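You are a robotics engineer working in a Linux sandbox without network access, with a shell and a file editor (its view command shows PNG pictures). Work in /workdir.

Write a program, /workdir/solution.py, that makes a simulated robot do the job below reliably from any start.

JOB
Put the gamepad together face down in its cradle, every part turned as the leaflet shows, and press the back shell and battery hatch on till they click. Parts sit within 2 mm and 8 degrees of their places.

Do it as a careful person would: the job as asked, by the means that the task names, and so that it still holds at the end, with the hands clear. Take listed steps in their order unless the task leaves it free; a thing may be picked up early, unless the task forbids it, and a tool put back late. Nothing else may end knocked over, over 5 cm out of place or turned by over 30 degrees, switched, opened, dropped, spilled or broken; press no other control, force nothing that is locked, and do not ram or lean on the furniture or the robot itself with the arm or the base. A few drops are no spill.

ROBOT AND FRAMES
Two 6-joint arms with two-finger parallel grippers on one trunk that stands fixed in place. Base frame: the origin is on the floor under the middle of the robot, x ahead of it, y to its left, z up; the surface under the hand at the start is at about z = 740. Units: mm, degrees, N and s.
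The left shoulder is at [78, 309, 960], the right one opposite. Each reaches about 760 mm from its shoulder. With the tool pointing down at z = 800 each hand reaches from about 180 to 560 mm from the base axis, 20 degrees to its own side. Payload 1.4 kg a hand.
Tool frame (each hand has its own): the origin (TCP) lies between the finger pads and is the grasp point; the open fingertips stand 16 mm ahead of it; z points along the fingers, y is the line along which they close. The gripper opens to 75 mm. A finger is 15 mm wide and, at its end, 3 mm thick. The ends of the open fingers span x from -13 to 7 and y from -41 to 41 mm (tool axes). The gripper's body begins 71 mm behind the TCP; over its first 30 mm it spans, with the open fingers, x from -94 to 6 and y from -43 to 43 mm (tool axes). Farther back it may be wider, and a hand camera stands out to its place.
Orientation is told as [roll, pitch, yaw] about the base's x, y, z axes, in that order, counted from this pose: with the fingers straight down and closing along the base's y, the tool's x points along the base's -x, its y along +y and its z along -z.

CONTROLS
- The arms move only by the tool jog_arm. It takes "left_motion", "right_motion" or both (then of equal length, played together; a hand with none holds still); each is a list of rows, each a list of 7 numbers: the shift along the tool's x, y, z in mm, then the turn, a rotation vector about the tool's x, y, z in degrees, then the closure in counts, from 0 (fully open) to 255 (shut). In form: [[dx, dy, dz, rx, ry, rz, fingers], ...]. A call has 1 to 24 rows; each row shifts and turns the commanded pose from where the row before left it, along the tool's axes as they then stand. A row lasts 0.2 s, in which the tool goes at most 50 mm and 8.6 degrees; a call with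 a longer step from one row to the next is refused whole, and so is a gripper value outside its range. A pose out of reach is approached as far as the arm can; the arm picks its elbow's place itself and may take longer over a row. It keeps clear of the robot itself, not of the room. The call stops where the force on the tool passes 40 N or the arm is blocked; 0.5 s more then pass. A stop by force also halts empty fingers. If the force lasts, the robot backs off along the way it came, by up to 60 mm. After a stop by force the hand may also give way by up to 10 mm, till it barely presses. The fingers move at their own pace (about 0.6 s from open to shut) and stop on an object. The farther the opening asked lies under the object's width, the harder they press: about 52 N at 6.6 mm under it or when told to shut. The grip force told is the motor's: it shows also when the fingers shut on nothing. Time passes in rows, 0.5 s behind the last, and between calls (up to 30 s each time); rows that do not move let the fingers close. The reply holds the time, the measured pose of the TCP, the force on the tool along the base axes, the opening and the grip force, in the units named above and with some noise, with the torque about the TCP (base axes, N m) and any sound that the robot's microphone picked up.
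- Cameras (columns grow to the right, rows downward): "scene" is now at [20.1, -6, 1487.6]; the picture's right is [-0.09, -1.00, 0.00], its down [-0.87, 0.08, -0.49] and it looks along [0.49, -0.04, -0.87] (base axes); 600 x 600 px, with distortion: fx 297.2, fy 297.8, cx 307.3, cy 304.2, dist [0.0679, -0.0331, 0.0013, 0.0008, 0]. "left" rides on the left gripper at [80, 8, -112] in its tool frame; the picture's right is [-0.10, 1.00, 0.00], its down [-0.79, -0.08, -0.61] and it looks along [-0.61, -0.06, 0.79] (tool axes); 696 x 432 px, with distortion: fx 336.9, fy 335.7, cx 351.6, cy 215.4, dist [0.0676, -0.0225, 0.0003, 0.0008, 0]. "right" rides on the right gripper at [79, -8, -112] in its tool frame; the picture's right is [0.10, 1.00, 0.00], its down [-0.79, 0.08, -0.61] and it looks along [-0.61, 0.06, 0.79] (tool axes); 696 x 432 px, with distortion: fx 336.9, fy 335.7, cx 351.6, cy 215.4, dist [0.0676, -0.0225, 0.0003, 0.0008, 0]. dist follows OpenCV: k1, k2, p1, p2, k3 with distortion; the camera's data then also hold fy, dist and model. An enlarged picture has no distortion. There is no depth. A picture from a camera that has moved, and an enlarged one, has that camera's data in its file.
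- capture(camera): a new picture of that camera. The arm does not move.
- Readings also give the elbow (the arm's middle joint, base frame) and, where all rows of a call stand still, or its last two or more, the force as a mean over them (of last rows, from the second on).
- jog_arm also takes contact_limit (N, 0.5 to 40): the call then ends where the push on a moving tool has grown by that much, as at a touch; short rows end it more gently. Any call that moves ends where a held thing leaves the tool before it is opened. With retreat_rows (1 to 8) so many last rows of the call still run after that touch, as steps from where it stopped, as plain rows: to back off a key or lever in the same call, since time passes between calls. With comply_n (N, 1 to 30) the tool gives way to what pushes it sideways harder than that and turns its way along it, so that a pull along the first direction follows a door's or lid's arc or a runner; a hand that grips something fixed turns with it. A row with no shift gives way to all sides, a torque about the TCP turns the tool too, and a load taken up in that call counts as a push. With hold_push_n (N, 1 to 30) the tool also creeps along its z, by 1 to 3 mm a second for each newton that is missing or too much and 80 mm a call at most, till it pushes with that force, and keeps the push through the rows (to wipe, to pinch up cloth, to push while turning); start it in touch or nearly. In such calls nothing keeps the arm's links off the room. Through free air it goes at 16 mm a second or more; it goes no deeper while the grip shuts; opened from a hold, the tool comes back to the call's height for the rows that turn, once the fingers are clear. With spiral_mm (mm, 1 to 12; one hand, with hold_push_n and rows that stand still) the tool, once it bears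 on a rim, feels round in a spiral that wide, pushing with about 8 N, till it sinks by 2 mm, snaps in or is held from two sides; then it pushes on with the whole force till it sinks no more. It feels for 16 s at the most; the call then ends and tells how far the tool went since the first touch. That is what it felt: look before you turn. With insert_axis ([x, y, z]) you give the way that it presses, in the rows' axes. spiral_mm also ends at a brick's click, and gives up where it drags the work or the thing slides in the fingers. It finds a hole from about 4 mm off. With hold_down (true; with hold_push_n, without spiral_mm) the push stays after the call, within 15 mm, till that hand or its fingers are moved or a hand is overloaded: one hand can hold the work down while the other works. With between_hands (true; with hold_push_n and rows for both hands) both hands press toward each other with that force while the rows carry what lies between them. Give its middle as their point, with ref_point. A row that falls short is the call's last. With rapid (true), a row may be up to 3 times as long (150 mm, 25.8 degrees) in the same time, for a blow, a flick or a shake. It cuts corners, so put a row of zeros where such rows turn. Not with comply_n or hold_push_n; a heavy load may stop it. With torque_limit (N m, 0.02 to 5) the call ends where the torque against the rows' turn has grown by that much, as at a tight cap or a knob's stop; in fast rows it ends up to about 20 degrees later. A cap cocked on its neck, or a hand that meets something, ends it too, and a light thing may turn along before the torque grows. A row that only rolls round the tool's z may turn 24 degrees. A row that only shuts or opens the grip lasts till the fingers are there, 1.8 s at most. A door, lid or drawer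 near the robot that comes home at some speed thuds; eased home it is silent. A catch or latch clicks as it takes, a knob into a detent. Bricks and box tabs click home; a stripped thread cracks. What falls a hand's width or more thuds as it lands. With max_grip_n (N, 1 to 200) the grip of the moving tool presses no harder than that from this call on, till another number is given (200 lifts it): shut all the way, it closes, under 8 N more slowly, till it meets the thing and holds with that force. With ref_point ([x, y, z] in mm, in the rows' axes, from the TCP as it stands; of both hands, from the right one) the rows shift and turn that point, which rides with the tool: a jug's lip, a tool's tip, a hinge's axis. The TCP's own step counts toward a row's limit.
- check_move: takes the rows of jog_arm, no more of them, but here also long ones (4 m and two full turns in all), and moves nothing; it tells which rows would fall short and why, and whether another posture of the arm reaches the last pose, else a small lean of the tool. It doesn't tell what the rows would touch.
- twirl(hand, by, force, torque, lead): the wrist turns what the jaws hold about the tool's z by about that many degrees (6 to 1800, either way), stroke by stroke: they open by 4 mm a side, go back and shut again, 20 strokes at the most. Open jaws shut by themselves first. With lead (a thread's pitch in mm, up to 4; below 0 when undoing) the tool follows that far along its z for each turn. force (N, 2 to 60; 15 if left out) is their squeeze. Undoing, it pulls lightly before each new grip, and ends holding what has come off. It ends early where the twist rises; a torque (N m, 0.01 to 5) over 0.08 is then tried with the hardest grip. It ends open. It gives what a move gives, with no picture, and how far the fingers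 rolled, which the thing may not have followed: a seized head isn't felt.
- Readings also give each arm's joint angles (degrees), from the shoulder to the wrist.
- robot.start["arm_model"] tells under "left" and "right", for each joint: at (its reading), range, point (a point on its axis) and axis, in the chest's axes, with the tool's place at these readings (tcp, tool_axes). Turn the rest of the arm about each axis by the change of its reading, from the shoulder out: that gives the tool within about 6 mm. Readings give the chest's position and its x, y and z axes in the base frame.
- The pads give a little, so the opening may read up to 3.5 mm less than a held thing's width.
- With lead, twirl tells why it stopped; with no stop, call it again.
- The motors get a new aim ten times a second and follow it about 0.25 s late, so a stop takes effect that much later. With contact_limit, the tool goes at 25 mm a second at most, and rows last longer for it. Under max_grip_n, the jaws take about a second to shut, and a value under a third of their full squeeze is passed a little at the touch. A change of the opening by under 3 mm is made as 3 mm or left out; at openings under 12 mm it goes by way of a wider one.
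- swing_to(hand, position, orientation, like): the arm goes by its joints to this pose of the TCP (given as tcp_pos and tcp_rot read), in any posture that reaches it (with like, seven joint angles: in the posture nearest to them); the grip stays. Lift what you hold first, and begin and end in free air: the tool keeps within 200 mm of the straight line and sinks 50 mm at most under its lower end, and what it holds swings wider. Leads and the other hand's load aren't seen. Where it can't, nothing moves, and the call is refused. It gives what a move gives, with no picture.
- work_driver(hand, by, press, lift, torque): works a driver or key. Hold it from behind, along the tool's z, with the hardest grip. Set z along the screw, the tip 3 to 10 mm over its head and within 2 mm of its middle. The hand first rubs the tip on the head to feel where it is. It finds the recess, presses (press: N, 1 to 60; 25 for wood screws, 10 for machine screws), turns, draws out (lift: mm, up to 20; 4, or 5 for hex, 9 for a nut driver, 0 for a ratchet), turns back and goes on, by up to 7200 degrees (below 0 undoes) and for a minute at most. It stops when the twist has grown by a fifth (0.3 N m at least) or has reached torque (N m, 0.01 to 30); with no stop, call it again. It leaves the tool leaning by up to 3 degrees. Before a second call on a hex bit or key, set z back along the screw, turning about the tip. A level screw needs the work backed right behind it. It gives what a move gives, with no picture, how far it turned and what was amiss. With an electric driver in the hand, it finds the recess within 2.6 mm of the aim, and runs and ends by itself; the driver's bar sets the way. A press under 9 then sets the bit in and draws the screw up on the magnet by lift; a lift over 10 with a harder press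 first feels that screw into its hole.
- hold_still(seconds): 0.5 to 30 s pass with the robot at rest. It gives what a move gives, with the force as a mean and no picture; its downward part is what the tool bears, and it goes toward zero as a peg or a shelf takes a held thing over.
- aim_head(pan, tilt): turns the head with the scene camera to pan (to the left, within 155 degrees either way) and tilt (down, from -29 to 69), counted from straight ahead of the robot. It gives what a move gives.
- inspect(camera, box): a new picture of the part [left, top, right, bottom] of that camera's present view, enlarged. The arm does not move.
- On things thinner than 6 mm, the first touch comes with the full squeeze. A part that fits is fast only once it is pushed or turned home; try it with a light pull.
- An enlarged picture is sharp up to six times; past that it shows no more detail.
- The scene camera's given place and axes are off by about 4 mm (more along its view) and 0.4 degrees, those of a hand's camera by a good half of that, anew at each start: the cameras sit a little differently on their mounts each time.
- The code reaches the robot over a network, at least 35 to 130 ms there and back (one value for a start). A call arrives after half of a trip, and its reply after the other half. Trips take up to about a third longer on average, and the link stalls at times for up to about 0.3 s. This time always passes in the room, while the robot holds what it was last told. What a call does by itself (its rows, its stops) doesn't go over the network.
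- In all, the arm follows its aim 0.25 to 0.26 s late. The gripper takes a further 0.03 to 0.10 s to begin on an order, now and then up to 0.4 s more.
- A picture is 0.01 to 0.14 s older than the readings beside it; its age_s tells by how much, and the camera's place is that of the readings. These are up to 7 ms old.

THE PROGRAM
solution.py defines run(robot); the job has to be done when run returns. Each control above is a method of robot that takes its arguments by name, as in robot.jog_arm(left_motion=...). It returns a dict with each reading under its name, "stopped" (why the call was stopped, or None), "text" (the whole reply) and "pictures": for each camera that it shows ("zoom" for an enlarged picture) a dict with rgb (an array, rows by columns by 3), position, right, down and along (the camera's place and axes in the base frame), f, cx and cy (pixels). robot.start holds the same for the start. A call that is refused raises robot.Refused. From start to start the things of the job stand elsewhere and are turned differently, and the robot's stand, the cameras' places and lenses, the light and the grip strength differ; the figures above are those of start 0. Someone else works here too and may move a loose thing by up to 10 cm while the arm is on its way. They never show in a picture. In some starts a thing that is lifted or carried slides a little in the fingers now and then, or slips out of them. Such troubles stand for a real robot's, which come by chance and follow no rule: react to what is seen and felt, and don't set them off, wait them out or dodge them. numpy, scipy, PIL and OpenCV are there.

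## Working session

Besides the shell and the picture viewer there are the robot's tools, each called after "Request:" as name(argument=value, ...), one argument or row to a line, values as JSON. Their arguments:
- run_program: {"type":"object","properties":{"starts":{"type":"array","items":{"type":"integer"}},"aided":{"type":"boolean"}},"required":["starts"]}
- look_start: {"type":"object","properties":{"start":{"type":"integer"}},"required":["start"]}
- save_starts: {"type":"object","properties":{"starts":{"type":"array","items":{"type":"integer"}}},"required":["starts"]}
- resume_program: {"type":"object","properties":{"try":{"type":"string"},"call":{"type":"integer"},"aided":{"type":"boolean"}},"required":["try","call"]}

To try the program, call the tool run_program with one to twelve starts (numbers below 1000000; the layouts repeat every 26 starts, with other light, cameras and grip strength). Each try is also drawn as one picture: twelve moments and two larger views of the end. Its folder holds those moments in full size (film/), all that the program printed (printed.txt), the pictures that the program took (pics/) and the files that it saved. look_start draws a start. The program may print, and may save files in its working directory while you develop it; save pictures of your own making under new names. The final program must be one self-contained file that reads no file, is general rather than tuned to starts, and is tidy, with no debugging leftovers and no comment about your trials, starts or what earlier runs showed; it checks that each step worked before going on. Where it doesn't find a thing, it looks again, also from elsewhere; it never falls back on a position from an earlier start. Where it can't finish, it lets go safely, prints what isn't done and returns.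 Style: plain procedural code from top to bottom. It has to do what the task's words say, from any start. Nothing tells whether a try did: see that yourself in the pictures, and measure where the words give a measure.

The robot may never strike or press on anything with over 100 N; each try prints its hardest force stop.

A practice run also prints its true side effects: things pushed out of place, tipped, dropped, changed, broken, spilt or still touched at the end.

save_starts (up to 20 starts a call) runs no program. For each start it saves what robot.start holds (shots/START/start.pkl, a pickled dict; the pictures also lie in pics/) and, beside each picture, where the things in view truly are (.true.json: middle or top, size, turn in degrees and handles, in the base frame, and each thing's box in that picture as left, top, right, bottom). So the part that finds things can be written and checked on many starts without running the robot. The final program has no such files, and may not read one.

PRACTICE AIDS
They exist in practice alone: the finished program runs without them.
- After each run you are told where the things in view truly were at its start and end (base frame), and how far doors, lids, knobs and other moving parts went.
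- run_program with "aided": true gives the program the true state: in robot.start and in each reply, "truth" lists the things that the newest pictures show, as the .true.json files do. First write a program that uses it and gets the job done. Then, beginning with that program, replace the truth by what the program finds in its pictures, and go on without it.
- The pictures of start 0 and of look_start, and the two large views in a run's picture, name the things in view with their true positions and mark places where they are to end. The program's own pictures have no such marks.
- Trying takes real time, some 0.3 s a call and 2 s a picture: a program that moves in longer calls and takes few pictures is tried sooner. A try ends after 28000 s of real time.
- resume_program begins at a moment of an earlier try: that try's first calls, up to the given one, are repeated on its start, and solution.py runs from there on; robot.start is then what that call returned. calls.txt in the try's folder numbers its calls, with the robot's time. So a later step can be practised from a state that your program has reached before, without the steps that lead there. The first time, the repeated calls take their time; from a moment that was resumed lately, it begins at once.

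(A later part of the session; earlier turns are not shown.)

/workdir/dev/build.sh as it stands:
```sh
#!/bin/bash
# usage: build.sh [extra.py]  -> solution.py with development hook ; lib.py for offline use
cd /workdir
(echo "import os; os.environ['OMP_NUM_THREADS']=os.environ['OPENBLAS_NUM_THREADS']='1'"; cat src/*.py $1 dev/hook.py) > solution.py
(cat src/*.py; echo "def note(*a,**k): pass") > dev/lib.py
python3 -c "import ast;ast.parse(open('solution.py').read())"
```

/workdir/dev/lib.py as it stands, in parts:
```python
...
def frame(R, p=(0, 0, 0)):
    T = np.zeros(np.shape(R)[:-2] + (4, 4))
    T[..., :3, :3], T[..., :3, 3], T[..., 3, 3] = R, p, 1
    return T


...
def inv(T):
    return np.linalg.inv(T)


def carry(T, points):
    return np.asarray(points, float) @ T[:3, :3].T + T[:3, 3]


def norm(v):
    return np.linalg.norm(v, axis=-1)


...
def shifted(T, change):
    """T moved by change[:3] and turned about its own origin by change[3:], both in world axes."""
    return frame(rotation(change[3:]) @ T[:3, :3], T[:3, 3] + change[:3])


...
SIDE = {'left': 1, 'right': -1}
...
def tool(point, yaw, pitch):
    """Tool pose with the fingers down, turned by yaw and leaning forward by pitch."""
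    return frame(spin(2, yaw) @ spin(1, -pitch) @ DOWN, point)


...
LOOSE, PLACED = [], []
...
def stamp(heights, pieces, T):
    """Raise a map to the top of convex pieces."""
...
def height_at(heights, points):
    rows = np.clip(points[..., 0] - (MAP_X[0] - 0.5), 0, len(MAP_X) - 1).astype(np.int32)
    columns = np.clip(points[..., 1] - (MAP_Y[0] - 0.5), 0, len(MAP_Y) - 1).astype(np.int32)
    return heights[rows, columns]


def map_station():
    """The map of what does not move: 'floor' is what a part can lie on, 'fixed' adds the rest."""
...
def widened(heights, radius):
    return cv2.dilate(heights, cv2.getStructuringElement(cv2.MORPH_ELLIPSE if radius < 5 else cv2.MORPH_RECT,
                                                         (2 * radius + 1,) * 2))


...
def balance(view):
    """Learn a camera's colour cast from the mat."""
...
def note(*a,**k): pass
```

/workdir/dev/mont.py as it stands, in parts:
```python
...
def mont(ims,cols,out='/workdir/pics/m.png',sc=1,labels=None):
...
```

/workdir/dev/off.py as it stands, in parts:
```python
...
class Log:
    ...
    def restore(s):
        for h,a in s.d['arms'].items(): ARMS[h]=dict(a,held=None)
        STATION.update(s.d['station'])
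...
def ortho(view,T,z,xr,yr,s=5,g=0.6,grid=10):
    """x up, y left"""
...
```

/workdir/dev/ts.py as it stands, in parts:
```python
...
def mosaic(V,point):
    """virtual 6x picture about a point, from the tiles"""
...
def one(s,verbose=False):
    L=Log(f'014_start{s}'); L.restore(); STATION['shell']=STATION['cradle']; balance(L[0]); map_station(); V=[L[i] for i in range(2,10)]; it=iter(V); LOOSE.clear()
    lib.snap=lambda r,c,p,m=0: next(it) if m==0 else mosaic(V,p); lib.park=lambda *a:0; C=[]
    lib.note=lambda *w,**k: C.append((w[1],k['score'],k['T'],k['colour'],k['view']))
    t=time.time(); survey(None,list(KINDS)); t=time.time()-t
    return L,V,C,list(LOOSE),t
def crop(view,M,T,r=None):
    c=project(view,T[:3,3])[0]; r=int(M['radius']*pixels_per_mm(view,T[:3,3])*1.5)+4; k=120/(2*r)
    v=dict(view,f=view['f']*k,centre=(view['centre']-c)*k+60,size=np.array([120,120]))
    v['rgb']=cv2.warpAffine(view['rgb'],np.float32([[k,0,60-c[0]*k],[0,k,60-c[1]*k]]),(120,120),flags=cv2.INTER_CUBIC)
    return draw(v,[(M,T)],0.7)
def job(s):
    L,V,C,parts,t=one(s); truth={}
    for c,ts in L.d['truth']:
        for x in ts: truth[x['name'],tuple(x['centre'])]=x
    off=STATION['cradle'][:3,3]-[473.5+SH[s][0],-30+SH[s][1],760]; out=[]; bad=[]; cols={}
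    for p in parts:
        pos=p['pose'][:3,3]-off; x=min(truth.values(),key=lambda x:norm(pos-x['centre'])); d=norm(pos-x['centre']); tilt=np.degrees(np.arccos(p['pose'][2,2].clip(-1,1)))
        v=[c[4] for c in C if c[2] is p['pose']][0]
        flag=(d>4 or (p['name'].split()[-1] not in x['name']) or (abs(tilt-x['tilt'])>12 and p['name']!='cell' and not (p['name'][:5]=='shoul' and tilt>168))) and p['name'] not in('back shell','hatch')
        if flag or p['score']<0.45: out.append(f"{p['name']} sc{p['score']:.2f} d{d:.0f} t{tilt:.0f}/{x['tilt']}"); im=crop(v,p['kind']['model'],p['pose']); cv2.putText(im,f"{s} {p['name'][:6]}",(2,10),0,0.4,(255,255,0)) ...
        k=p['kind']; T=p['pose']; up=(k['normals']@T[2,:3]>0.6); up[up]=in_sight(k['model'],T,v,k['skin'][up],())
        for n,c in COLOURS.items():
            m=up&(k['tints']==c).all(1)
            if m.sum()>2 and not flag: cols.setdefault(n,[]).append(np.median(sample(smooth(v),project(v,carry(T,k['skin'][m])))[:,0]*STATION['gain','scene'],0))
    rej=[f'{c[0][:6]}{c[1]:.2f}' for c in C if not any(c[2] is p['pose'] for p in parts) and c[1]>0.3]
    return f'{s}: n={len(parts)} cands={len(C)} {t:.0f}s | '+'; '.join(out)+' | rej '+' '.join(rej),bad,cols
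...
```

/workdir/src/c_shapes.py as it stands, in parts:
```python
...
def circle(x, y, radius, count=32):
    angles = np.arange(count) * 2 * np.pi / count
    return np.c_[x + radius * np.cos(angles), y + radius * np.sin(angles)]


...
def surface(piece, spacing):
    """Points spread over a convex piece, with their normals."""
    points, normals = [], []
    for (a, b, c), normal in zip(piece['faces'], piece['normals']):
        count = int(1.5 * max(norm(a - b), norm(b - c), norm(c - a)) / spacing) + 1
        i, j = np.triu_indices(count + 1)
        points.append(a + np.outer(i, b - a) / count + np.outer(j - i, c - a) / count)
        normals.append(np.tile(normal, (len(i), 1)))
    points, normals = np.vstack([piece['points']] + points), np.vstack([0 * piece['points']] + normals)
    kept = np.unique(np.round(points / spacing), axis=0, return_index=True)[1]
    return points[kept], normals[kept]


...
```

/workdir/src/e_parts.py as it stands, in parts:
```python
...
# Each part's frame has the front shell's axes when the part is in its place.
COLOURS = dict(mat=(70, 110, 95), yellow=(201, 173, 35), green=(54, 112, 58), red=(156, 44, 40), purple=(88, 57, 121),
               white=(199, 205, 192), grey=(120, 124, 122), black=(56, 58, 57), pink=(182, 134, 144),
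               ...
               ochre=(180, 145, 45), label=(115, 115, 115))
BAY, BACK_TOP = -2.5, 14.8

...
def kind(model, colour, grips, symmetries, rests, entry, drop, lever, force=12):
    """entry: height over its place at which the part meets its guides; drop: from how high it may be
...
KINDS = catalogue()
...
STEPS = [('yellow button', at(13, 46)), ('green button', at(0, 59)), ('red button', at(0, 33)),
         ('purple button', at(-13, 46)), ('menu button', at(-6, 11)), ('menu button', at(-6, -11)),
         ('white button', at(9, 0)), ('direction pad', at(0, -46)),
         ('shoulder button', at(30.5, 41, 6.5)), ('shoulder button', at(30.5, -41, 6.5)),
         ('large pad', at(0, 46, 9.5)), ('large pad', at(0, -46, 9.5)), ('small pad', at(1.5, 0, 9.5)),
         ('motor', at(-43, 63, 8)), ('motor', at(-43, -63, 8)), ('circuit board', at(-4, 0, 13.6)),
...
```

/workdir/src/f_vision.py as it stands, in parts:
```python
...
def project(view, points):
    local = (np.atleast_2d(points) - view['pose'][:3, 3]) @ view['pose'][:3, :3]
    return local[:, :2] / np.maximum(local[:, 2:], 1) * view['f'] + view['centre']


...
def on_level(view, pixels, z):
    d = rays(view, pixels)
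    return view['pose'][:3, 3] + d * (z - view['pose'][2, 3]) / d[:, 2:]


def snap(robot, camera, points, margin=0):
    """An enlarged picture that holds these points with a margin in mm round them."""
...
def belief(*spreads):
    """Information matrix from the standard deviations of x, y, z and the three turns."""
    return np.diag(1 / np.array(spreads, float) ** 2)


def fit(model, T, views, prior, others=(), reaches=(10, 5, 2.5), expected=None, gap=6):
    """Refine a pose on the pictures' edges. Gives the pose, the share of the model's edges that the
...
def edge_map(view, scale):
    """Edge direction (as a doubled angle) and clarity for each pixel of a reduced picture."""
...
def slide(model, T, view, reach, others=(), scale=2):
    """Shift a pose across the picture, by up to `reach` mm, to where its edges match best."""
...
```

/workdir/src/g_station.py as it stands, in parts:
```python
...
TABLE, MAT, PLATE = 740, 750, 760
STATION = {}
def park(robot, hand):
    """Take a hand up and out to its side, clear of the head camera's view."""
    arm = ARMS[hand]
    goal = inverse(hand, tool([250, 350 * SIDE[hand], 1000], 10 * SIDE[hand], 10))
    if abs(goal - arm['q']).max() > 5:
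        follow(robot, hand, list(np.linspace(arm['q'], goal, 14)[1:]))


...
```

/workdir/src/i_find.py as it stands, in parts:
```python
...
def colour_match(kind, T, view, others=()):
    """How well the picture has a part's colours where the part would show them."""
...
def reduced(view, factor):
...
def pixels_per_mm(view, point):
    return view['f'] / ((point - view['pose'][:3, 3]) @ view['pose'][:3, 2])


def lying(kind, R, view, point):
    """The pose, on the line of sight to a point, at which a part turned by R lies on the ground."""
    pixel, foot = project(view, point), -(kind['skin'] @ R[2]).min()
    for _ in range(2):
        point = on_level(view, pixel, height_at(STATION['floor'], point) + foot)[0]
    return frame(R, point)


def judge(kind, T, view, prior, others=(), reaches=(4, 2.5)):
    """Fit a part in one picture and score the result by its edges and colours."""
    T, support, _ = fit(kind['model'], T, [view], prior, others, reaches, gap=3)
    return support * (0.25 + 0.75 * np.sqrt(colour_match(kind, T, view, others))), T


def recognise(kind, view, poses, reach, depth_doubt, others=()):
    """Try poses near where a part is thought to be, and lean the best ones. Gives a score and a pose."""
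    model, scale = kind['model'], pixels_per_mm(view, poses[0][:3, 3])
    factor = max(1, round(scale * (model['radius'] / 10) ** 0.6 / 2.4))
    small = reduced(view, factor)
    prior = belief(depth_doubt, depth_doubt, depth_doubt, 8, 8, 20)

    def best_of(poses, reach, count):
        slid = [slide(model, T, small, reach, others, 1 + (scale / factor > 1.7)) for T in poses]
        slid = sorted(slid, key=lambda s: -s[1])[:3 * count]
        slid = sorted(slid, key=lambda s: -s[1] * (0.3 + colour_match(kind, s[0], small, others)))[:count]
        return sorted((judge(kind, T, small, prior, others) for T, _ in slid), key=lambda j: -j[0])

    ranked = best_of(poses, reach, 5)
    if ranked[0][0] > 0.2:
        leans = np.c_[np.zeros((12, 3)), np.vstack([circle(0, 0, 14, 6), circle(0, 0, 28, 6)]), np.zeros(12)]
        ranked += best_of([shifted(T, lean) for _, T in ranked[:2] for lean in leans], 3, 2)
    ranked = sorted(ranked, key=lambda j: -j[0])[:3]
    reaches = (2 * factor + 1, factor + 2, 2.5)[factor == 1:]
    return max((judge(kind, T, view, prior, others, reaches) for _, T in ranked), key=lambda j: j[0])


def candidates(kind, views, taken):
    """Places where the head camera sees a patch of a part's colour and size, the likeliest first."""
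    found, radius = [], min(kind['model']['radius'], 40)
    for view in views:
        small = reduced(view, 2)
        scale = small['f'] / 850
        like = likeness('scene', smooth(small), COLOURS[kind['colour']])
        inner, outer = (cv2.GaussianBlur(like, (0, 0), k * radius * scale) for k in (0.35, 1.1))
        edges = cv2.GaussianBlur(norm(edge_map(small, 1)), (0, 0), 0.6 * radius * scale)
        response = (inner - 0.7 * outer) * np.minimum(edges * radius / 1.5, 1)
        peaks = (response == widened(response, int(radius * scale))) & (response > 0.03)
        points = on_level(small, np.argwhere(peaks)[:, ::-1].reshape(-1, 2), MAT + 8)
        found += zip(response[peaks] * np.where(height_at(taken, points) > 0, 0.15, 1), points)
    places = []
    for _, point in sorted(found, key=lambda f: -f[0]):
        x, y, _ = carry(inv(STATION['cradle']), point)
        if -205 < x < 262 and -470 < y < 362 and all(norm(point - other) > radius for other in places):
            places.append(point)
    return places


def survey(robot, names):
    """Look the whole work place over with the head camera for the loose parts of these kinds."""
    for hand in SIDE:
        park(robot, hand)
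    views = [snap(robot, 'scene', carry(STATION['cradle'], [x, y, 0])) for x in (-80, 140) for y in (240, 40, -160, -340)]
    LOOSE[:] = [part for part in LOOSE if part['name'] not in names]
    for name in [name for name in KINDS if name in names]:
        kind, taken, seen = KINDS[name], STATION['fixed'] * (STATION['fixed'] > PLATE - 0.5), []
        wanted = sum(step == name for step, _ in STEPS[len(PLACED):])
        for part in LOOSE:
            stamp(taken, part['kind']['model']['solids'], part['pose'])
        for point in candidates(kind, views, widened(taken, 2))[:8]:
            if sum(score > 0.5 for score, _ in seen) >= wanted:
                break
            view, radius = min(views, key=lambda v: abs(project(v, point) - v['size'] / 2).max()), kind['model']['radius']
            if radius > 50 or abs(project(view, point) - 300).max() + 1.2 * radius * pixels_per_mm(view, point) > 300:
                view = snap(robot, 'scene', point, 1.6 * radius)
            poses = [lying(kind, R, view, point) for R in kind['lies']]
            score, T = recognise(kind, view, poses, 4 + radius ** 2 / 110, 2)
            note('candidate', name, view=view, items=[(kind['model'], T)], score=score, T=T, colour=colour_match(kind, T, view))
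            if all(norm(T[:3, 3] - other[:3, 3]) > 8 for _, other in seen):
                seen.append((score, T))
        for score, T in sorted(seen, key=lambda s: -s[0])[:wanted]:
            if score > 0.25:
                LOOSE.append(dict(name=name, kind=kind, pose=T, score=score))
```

```bash
cd /workdir && python3 - <<'E'
p='src/c_shapes.py'; s=open(p).read()
s=s.replace("np.unique(np.round(points / spacing), axis=0, return_index=True)[1]","np.unique(np.c_[points / spacing, 0.7 * normals[:, 2]].round(), axis=0, return_index=True)[1]")
open(p,'w').write(s)
p='src/i_find.py'; s=open(p).read()
a=s.index("def lying("); b=s.index("def candidates(")
s=s[:a]+'''def lying(kind, R, view, point):
    """The pose, on the line of sight to a point, at which a part turned by R lies on the ground."""
    pixel, skin = project(view, point), kind['skin'] @ R.T
    point = on_level(view, pixel, MAT - skin[:, 2].min())[0]
    for _ in range(2):
        point = on_level(view, pixel, (height_at(STATION['floor'], skin + point) - skin[:, 2]).max())[0]
    return frame(R, point)


def usualness(kind, T):
    """Most parts lie the right way up, and few of the others lean."""
    upright = (T[2, :3] @ kind['symmetries'][:, :3, 2].T).max()
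    resting = (T[2, :3] @ kind['symmetries'][:, :3, :3] @ kind['lies'][:, 2].T).max()
    return 1 if upright > 0.985 else 0.9 if resting > 0.985 else 0.82


def judge(kind, T, view, prior, others=(), reaches=(4, 2.5)):
    """Fit a part in one picture and score the result by its edges and colours."""
    T, support, _ = fit(kind['model'], T, [view], prior, others, reaches, gap=3)
    return support * (0.25 + 0.75 * np.sqrt(colour_match(kind, T, view, others))) * usualness(kind, T), T


def recognise(kind, view, poses, reach, depth_doubt, others=()):
    """Try poses near where a part is thought to be, and lean the best ones. Gives a score and a pose."""
    model, scale = kind['model'], pixels_per_mm(view, poses[0][:3, 3])
    factor = max(1, round(scale * (model['radius'] / 10) ** 0.6 / 2.4))
    small, tilt_doubt = reduced(view, factor), min(scale / 2, 6)
    prior = belief(depth_doubt, depth_doubt, depth_doubt, tilt_doubt, tilt_doubt, 20)

    def best_of(poses, reach, count):
        slid = [slide(model, T, small, reach, others, 1 + (scale / factor > 1.7)) for T in poses]
        slid = sorted(((votes * usualness(kind, T), T) for T, votes in slid), key=lambda s: -s[0])[:3 * count]
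        slid = sorted(slid, key=lambda s: -s[0] * (0.3 + colour_match(kind, s[1], small, others)))[:count]
        return sorted((judge(kind, T, small, prior, others) for _, T in slid), key=lambda j: -j[0])

    ranked = best_of(poses, reach, 5)
    if ranked[0][0] > 0.2:
        leans = np.c_[np.zeros((12, 3)), np.vstack([circle(0, 0, 14, 6), circle(0, 0, 28, 6)]), np.zeros(12)]
        ranked += best_of([shifted(T, lean) for _, T in ranked[:2] for lean in leans], 3, 2)
    ranked = sorted(ranked, key=lambda j: -j[0])[:3]
    reaches = (2 * factor + 1, factor + 2, 2.5)[factor == 1:]
    return max((judge(kind, T, view, prior, others, reaches) for _, T in ranked), key=lambda j: j[0])


'''+s[b:]
s=s.replace("""            if all(norm(T[:3, 3] - other[:3, 3]) > 8 for _, other in seen):
                seen.append((score, T))""","""            T = lying(kind, T[:3, :3], view, T[:3, 3])
            overlap = np.mean(height_at(taken, carry(T, kind['skin'])) > 0)
            if all(norm(T[:3, 3] - other[:3, 3]) > 8 for _, other in seen):
                seen.append((score * (1 - 0.6 * overlap), T))""")
s=s.replace("""            note('candidate', name, view=view, items=[(kind['model'], T)], score=score, T=T, colour=colour_match(kind, T, view))
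            T = lying(kind, T[:3, :3], view, T[:3, 3])
""","""            T = lying(kind, T[:3, :3], view, T[:3, 3])
            note('candidate', name, view=view, items=[(kind['model'], T)], score=score, T=T, colour=colour_match(kind, T, view))
""")
open(p,'w').write(s)
E
dev/build.sh && cd dev && time python3 ts.py 0,2,3,4,5,6,7,8,9,10,11,12 -c
```

```text
0: n=20 cands=28 6s | cell sc0.60 d102 t28/8; motor sc0.69 d4 t1/0; menu button sc0.41 d216 t0/8 | rej should0.48 should0.34 menu b0.35 menu b0.31 menu b0.31
2: n=20 cands=40 8s | back shell sc0.39 d141 t1/0; cell sc0.64 d107 t0/0; cell sc0.63 d88 t1/0; direction pad sc0.62 d4 t1/0; motor sc0.68 d6 t1/0; motor sc0.59 d6 t1/0; menu button sc0.64 d5 t0/0; menu button sc0.49 d5 t90/0; green button sc0.63 d4 t0/0 | rej back s0.63 menu b0.34 menu b0.40 menu b0.42 menu b0.41 menu b0.37
3: n=20 cands=29 7s | cell sc0.66 d117 t14/0; cell sc0.59 d140 t28/0; menu button sc0.64 d6 t0/0 | rej motor0.36 motor0.36 motor0.40 should0.45 should0.38
4: n=20 cands=24 6s | cell sc0.73 d75 t0/0; cell sc0.70 d120 t14/0; motor sc0.66 d6 t1/0; menu button sc0.51 d2 t166/0 | rej should0.44 should0.37 should0.41 should0.33
5: n=20 cands=38 7s | cell sc0.72 d90 t14/0; cell sc0.66 d89 t0/0; motor sc0.71 d5 t0/0; motor sc0.44 d18 t63/41; menu button sc0.52 d3 t178/0; green button sc0.37 d5 t180/0 | rej motor0.35 motor0.39 yellow0.42 yellow0.49
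6: n=20 cands=47 7s | cell sc0.69 d70 t1/0; cell sc0.65 d109 t13/0; motor sc0.68 d6 t1/0; motor sc0.55 d5 t0/0; menu button sc0.42 d4 t180/0; menu button sc0.41 d2 t0/0; green button sc0.37 d4 t1/0; white button sc0.31 d71 t90/0 | rej menu b0.41 menu b0.36 menu b0.33 menu b0.34 menu b0.34 menu b0.36
7: n=20 cands=37 8s | cell sc0.69 d128 t14/0; motor sc0.68 d8 t1/0; motor sc0.65 d7 t1/0; menu button sc0.35 d163 t180/0 | rej motor0.35 motor0.32 motor0.39 motor0.35 should0.36 should0.47 should0.36 menu b0.31 menu b0.31 menu b0.32 menu b0.30
8: n=20 cands=41 8s | cell sc0.68 d90 t14/0; motor sc0.68 d4 t1/0; motor sc0.41 d6 t99/0; shoulder button sc0.46 d65 t92/0 | rej motor0.34 motor0.33 motor0.39 motor0.30 motor0.30 should0.32 should0.45 menu b0.35
9: n=20 cands=59 11s | cell sc0.67 d68 t14/0; cell sc0.45 d75 t27/0; motor sc0.46 d4 t91/90; shoulder button sc0.54 d4 t0/0; menu button sc0.50 d2 t0/18; green button sc0.35 d4 t167/0; purple button sc0.32 d6 t180/0 | rej back s0.43 motor0.42 motor0.35 motor0.35 menu b0.33 menu b0.32 menu b0.37 menu b0.45 menu b0.38
10: n=20 cands=35 6s | cell sc0.69 d42 t14/1; menu button sc0.67 d6 t0/0; menu button sc0.48 d3 t29/0; white button sc0.42 d8 t180/0 | rej motor0.47 motor0.31 menu b0.34 menu b0.34 menu b0.37 menu b0.32 menu b0.34 menu b0.45 white 0.35
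11: n=20 cands=44 7s | large pad sc0.81 d4 t2/0; small pad sc0.80 d5 t2/0; cell sc0.64 d72 t0/0; cell sc0.43 d92 t14/0; direction pad sc0.58 d5 t2/0; motor sc0.69 d5 t1/0; shoulder button sc0.68 d6 t0/0; menu button sc0.62 d7 t0/0; menu button sc0.58 d7 t2/0; purple button sc0.56 d8 t0/0; white button sc0.47 d10 t180/0 | rej motor0.38 motor0.38 should0.43 menu b0.34 white 0.33 white 0.31 white 0.32
12: n=20 cands=47 7s | cell sc0.69 d78 t0/0; cell sc0.65 d120 t0/0; motor sc0.63 d4 t0/0; menu button sc0.38 d73 t1/0; green button sc0.36 d5 t179/0; purple button sc0.43 d2 t0/0 | rej menu b0.34 menu b0.36 menu b0.36 menu b0.35 menu b0.33 yellow0.43 yellow0.46
yellow [198. 174.  41.] [0.08 0.07 0.15] 0.1; green [ 48. 105.  51.] [0.02 0.03 0.01] 0.15; red [157.  56.  51.] [0.1  0.05 0.06] 0.23; purple [ 92.  67. 125.] [0.02 0.07 0.05] 0.12; white [193. 193. 170.] [0.02 0.01 0.03] 0.06; grey [126. 133. 130.] [0.   0.   0.01] 0.12; black [48. 54. 50.] [0.07 0.07 0.01] 0.16; pink [180. 134. 144.] [0.01 0.01 0.  ] 0.01; blue [130. 168. 190.] [0.01 0.   0.01] 0.01; slate [52. 55. 57.] [0. 0. 0.] 0.03; board [30. 73. 48.] [0.02 0.01 0.01] 0.02; navy [35. 46. 69.] [0.03 0.01 0.03] 0.05; gold [99. 79. 30.] [0.03 0.03 0.06] 0.1; ochre [160. 133.  32.] [0.03 0.04 0.06] 0.07; label [84. 87. 81.] [0. 0. 0.] 0.03; 
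real	0m46.453s
user	1m29.970s
sys	0m0.609s
```

View /workdir/pics/m.png

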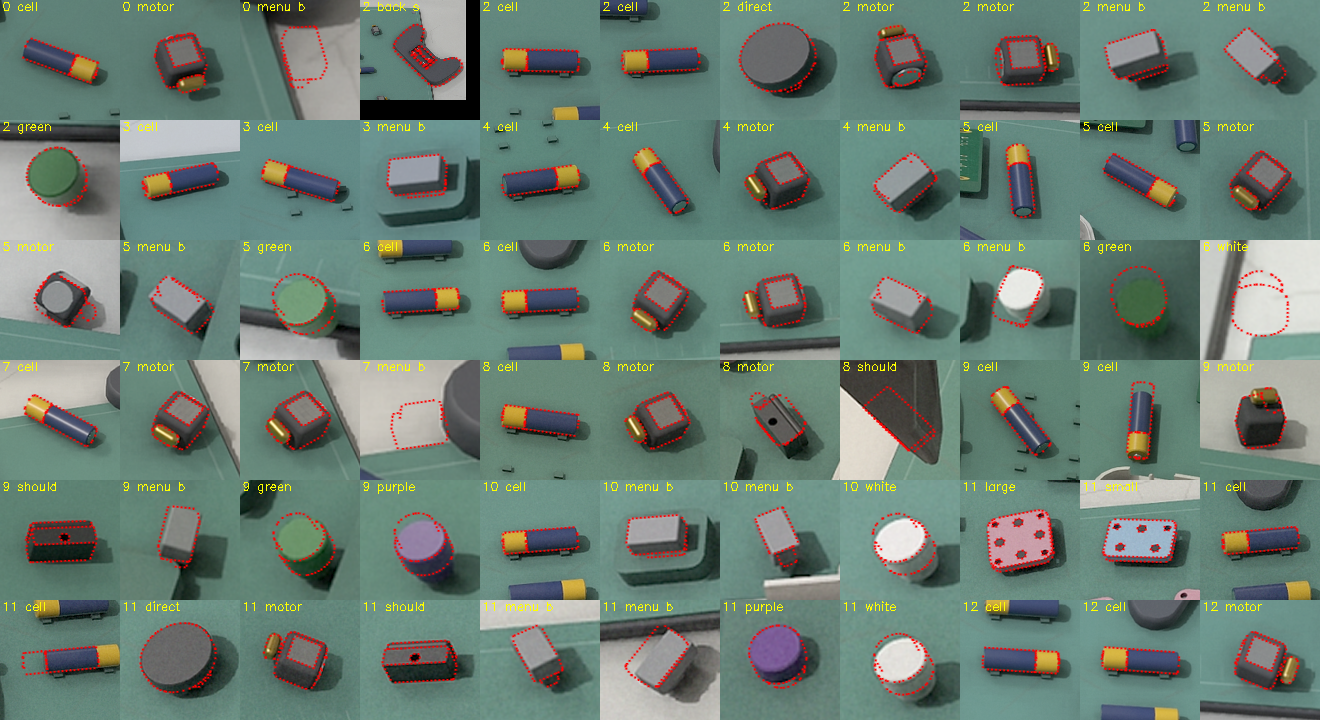

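```bash
cd /workdir/dev && cat > t22.py <<'E'
from ts import *
ims=[]
for s in [int(a) for a in sys.argv[1].split(',')]:
    L,V,C,parts,t=one(s); T=STATION['cradle']
    im=np.max([ortho(v,T,-3,(-200,270),(-470,370),s=0.85,grid=1000) for v in V],0)
    for p in parts:
        x,y,z=carry(inv(T),p['pose'][:3,3]); c=(int((370-y)*.85),int((270-x)*.85)); cv2.putText(im,p['name'][:3],(c[0]+6,c[1]-6),0,0.33,(255,0,0)); cv2.circle(im,c,1,(255,0,0),-1)
    ims.append(im)
mont(ims,2,labels=sys.argv[1].split(','))
E
python3 t22.py 0,6,7,8,12,5
```

```text
(no output)
```

View /workdir/pics/m.png

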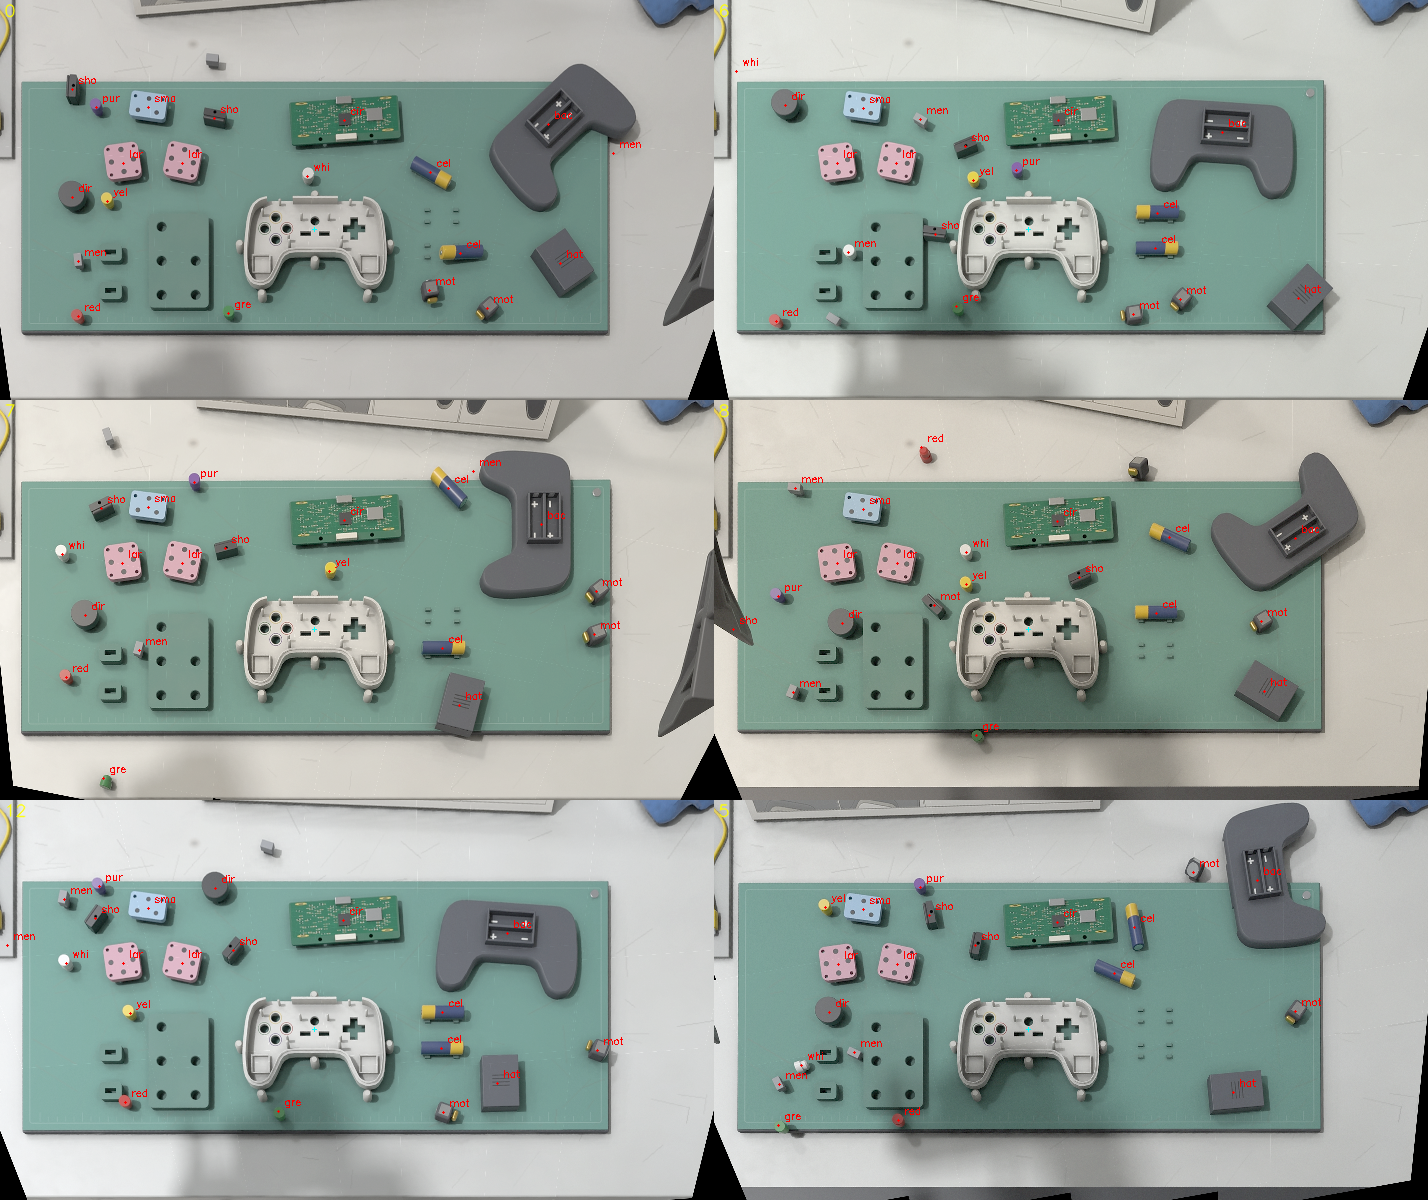

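```bash
cd /workdir && python3 - <<'E'
p='src/e_parts.py'; s=open(p).read()
a=s.index("COLOURS = dict("); b=s.index("BAY, BACK_TOP")
s=s[:a]+"""COLOURS = dict(mat=(70, 110, 95), yellow=(200, 173, 38), green=(52, 110, 55), red=(156, 50, 45), purple=(90, 62, 123),
               white=(195, 197, 180), grey=(118, 123, 121), black=(52, 55, 53), pink=(180, 134, 144),
               blue=(130, 168, 190), slate=(52, 55, 57), board=(30, 73, 48), navy=(36, 46, 70), gold=(110, 88, 30),
               ochre=(160, 133, 32), label=(86, 88, 84))
"""+s[b:]
open(p,'w').write(s)
p='src/g_station.py'; s=open(p).read()
s=s.replace("tool([250, 350 * SIDE[hand], 1000], 10 * SIDE[hand], 10)","tool([250, 35 + 405 * SIDE[hand], 1000], 10 * SIDE[hand], 10)")
open(p,'w').write(s)
p='src/i_find.py'; s=open(p).read()
a=s.index("    def best_of("); b=s.index("    ranked = best_of(poses")
s=s[:a]+'''    def best_of(poses, reach, count):
        slid = [slide(model, T, small, reach, others, 1 + (scale / factor > 1.7)) for T in poses]
        rests = {}
        for T, votes in sorted(slid, key=lambda s: -s[1]):
            rests.setdefault(tuple(T[2, :3].round()), []).append((votes * usualness(kind, T), T))
        slid = [(votes * (0.3 + colour_match(kind, T, small, others)), T) for rest in rests.values() for votes, T in rest[:3]]
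        slid = sorted(slid, key=lambda s: -s[0])[:count]
        return sorted((judge(kind, T, small, prior, others) for _, T in slid), key=lambda j: -j[0])

'''+s[b:]
s=s.replace("best_of(poses, reach, 5)","best_of(poses, reach, 6)")
s=s.replace("""        edges = cv2.GaussianBlur(norm(edge_map(small, 1)), (0, 0), 0.6 * radius * scale)
        response = (inner - 0.7 * outer) * np.minimum(edges * radius / 1.5, 1)
""","""        edges = edge_map(small, 1)
        edges = cv2.GaussianBlur(np.dstack([edges, norm(edges)]), (0, 0), 0.6 * radius * scale)
        response = (inner - 0.5 * outer) * np.minimum((edges[..., 2] - norm(edges[..., :2])) * radius / 1.5, 1)
""")
a=s.index("    LOOSE[:] = [part for part in LOOSE if")
s=s[:a]+'''    LOOSE[:] = [part for part in LOOSE if part['name'] not in names]
    claimed, seen = STATION['fixed'] * (STATION['fixed'] > PLATE - 0.5), []
    for part in LOOSE:
        stamp(claimed, part['kind']['model']['solids'], part['pose'])
    taken = claimed.copy()
    for name in [name for name in KINDS if name in names]:
        kind, radius = KINDS[name], KINDS[name]['model']['radius']
        for point in candidates(kind, views, widened(taken, 2))[:8]:
            if missing(name, [part for part in seen if part['score'] > 0.53]) <= 0:
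                break
            view = min(views, key=lambda v: abs(project(v, point) - v['size'] / 2).max())
            if radius > 50 or abs(project(view, point) - 300).max() + 1.2 * radius * pixels_per_mm(view, point) > 300:
                view = snap(robot, 'scene', point, 1.6 * radius)
            poses = [lying(kind, R, view, point) for R in kind['lies']]
            score, T = recognise(kind, view, poses, 5 + radius ** 2 / 110, 2)
            T = lying(kind, T[:3, :3], view, T[:3, 3])
            note('candidate', name, view=view, items=[(kind['model'], T)], score=score, T=T, colour=colour_match(kind, T, view))
            seen.append(dict(name=name, kind=kind, pose=T, score=score * (1 - 0.6 * overlap(taken, kind, T))))
            if seen[-1]['score'] > 0.53:
                stamp(taken, kind['model']['solids'], T)
    for part in sorted(seen, key=lambda p: -p['score']):
        if missing(part['name'], LOOSE) > 0 and part['score'] * (1 - overlap(claimed, part['kind'], part['pose'])) > 0.2:
            LOOSE.append(part)
            stamp(claimed, part['kind']['model']['solids'], part['pose'])
'''
s=s.replace('''def survey(robot''','''def overlap(heights, kind, T):
    return np.mean(height_at(heights, carry(T, kind['skin'])) > 0)


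def missing(name, parts):
    """How many more parts of a kind are needed than there are in a list."""
    return sum(step == name for step, _ in STEPS[len(PLACED):]) - sum(part['name'] == name for part in parts)


def survey(robot''')
open(p,'w').write(s)
p='dev/ts.py'; s=open(p).read()
s=s.replace("flag=(d>4 or","flag=(d>9 or").replace("not in('back shell','hatch')","not in('back shell','hatch') and not (p['name']=='cell' and d>30 and abs(p['pose'][2,1])<0.1)")
s=s.replace("if c[2] is p['pose']][0]","if c[2] is p['pose']][0]").replace("c[1]>0.3]","c[1]>0.38]")
open(p,'w').write(s)
E
dev/build.sh && cd dev && time python3 ts.py 0,2,3,4,5,6,7,8,9,10,11,12
```

```text
0: n=20 cands=27 7s |  | rej should0.49 should0.46 menu b0.40 menu b0.41
2: n=20 cands=46 8s |  | rej back s0.39 motor0.48 should0.45
3: n=20 cands=31 8s |  | rej motor0.41 should0.46 should0.38 should0.40
4: n=20 cands=36 8s | menu button sc0.52 d1 t14/0 | rej motor0.40 should0.45 should0.45 should0.39 menu b0.40
5: n=20 cands=59 10s | menu button sc0.57 d2 t1/90; green button sc0.36 d5 t180/0; motor sc0.36 d10 t91/0; white button sc0.31 d150 t90/0 | rej back s0.42 motor0.38 motor0.40 menu b0.52 menu b0.53 menu b0.42 yellow0.44 yellow0.50
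6: n=20 cands=47 8s | cell sc0.70 d109 t13/0; menu button sc0.42 d4 t180/0; menu button sc0.42 d84 t1/0; green button sc0.37 d4 t179/0 | rej should0.39 should0.44 should0.47 should0.44 menu b0.41 menu b0.40
7: n=20 cands=33 7s |  | rej motor0.39 should0.46 should0.40
8: n=20 cands=33 8s | motor sc0.40 d62 t92/0 | rej motor0.39 menu b0.45 menu b0.43
9: n=20 cands=71 11s | menu button sc0.45 d20 t90/90; cell sc0.38 d64 t0/0; motor sc0.36 d73 t90/90; green button sc0.34 d4 t167/0; purple button sc0.34 d6 t180/0 | rej back s0.41 should0.39 should0.40 menu b0.45
10: n=20 cands=35 7s | menu button sc0.46 d3 t14/0; white button sc0.41 d8 t180/0 | rej motor0.48 menu b0.40 menu b0.41
11: n=20 cands=49 9s | white button sc0.46 d10 t180/0; cell sc0.45 d92 t14/0 | rej motor0.40 motor0.39 should0.46 should0.41 should0.42
12: n=20 cands=46 8s | green button sc0.36 d5 t179/0 | rej menu b0.40 yellow0.46 yellow0.43
real	0m51.882s
user	1m41.029s
sys	0m0.409s
```

View /workdir/pics/m.png

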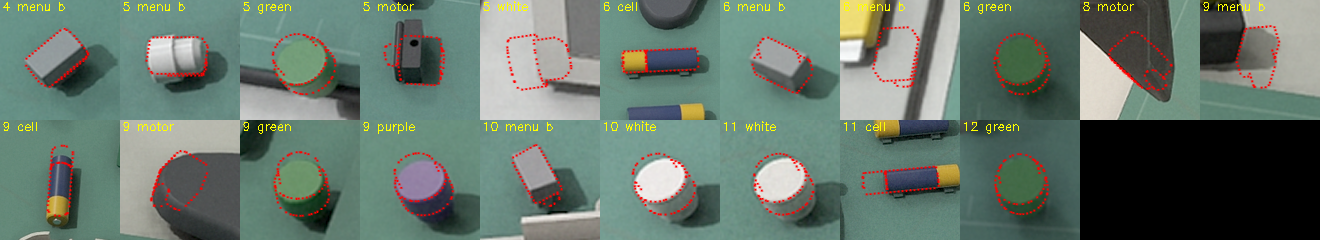

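```bash
cd /workdir/dev && cat > t23.py <<'E'
from ts import *
s=int(sys.argv[1]); name=sys.argv[2]; L=Log(f'014_start{s}'); L.restore(); STATION['shell']=STATION['cradle']; balance(L[0]); map_station(); V=[L[i] for i in range(2,10)]
kind=KINDS[name]; P=candidates(kind,V,STATION['fixed']*(STATION['fixed']>759.5))[:int(sys.argv[3])]; ims=[]
for p in P:
    v=mosaic(V,p); poses=[lying(kind,R,v,p) for R in kind['lies']]
    r=[recognise(kind,v,poses,k,2) for k in (5.8,10,15)]
    print(carry(inv(STATION['cradle']),p).round(),[(round(float(a),2),round(float(colour_match(kind,T,v)),2),int(np.degrees(np.arccos(T[2,2].clip(-1,1))))) for a,T in r])
    ims+=[crop(v,kind['model'],poses[0]),crop(v,kind['model'],r[1][1])]
cv2.imwrite(f'/tmp/d{sys.argv[4]}.png',np.hstack(ims+[ims[0]*0]*(12-len(ims)))[...,::-1])
E
python3 t23.py 10 "white button" 2 0; python3 t23.py 5 "motor" 6 1; python3 t23.py 9 "motor" 6 2;python3 t23.py 9 "menu button" 6 3; python3 t23.py 6 "menu button" 6 4; python3 t23.py 8 "motor" 6 5; python3 t23.py 5 "white button" 6 6; python3 -c "
import cv2,numpy as np
cv2.imwrite('/workdir/pics/m.png',np.vstack([cv2.imread(f'/tmp/d{i}.png') for i in range(7)]))"
```

```text
[-15. 295.  -2.] [(0.61, 0.83, 0), (0.61, 0.83, 0), (0.61, 0.83, 0)]
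[185. 341.  -2.] [(0.32, 0.94, 94), (0.32, 0.94, 94), (0.32, 0.94, 94)]
[ 23. 236.  -2.] [(0.34, 0.84, 89), (0.34, 0.84, 89), (0.34, 0.84, 89)]
[ -79. -265.   -2.] [(0.34, 0.86, 73), (0.33, 0.81, 90), (0.33, 0.81, 90)]
[ -65. -223.   -2.] [(0.37, 0.83, 91), (0.37, 0.83, 91), (0.37, 0.83, 91)]
[ 122. -338.   -2.] [(0.3, 0.84, 90), (0.3, 0.84, 90), (0.3, 0.85, 90)]
[ -61. -261.   -2.] [(0.36, 0.82, 68), (0.32, 0.83, 77), (0.32, 0.83, 77)]
[ 119. -258.   -2.] [(0.24, 0.77, 88), (0.24, 0.77, 88), (0.24, 0.77, 88)]
[160. 284.  -2.] [(0.36, 0.65, 179), (0.36, 0.65, 179), (0.36, 0.65, 179)]
[  -0. -286.   -2.] [(0.35, 0.82, 95), (0.34, 0.77, 88), (0.34, 0.77, 88)]
[  80. -263.   -2.] [(0.29, 0.8, 90), (0.29, 0.78, 89), (0.29, 0.78, 89)]
[  19. -311.   -2.] [(0.25, 0.83, 89), (0.35, 0.82, 81), (0.35, 0.82, 81)]
[ 207. -250.   -2.] [(0.36, 0.81, 90), (0.36, 0.81, 90), (0.36, 0.81, 90)]
[  -1. -310.   -2.] [(0.31, 0.83, 90), (0.31, 0.83, 90), (0.31, 0.83, 90)]
[ 29. 126.  -2.] [(0.43, 0.72, 179), (0.43, 0.72, 179), (0.43, 0.72, 179)]
[137. -70.  -2.] [(0.67, 0.85, 0), (0.67, 0.85, 0), (0.67, 0.85, 0)]
[ -71. -327.   -2.] [(0.53, 0.69, 0), (0.53, 0.69, 0), (0.53, 0.69, 0)]
[ 185. -231.   -2.] [(0.31, 0.87, 90), (0.31, 0.87, 90), (0.31, 0.87, 90)]
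[ 185. -162.   -2.] [(0.34, 0.86, 179), (0.34, 0.86, 179), (0.2, 0.05, 0)]
[184. 236.  -2.] [(0.72, 0.9, 0), (0.72, 0.9, 0), (0.72, 0.9, 0)]
[-105.  230.   -2.] [(0.45, 0.82, 14), (0.45, 0.82, 14), (0.45, 0.82, 14)]
[ -96. -124.   -2.] [(0.52, 0.75, 90), (0.52, 0.75, 90), (0.52, 0.75, 90)]
[135. -70.  -2.] [(0.56, 0.84, 0), (0.56, 0.84, 0), (0.56, 0.84, 0)]
[130. 128.  -2.] [(0.34, 0.52, 0), (0.34, 0.52, 0), (0.34, 0.52, 0)]
[ -78. -181.   -2.] [(0.61, 0.68, 0), (0.61, 0.68, 0), (0.61, 0.68, 0)]
[-130.  215.   -2.] [(0.31, 0.85, 179), (0.32, 0.77, 179), (0.34, 0.76, 179)]
[  9. 220.  -2.] [(0.33, 0.85, 90), (0.33, 0.85, 90), (0.33, 0.85, 90)]
[-197.   90.   -2.] [(0.34, 0.96, 77), (0.34, 0.96, 77), (0.34, 0.8, 102)]
[  65. -271.   -2.] [(0.25, 0.72, 179), (0.26, 0.84, 89), (0.29, 0.85, 117)]
[ 119. -229.   -2.] [(0.3, 0.85, 89), (0.3, 0.85, 89), (0.3, 0.85, 89)]
[ -54. -268.   -2.] [(0.32, 0.83, 88), (0.32, 0.83, 88), (0.38, 0.74, 89)]
[-195.    7.   -2.] [(0.3, 0.97, 77), (0.29, 0.95, 77), (0.29, 0.95, 77)]
[-42. 269.  -2.] [(0.67, 0.81, 88), (0.67, 0.81, 88), (0.67, 0.81, 88)]
[ 74. 349.  -2.] [(0.29, 0.95, 89), (0.29, 0.95, 89), (0.3, 0.91, 79)]
[182. 336.  -2.] [(0.3, 0.96, 90), (0.3, 0.96, 90), (0.33, 0.8, 0)]
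[ 183. -221.   -2.] [(0.28, 0.78, 89), (0.26, 0.86, 0), (0.29, 0.31, 179)]
[ 182. -316.   -2.] [(0.28, 0.91, 14), (0.28, 0.91, 14), (0.28, 0.91, 14)]
[ 181. -174.   -2.] [(0.27, 0.9, 90), (0.27, 0.9, 90), (0.43, 0.51, 62)]
```

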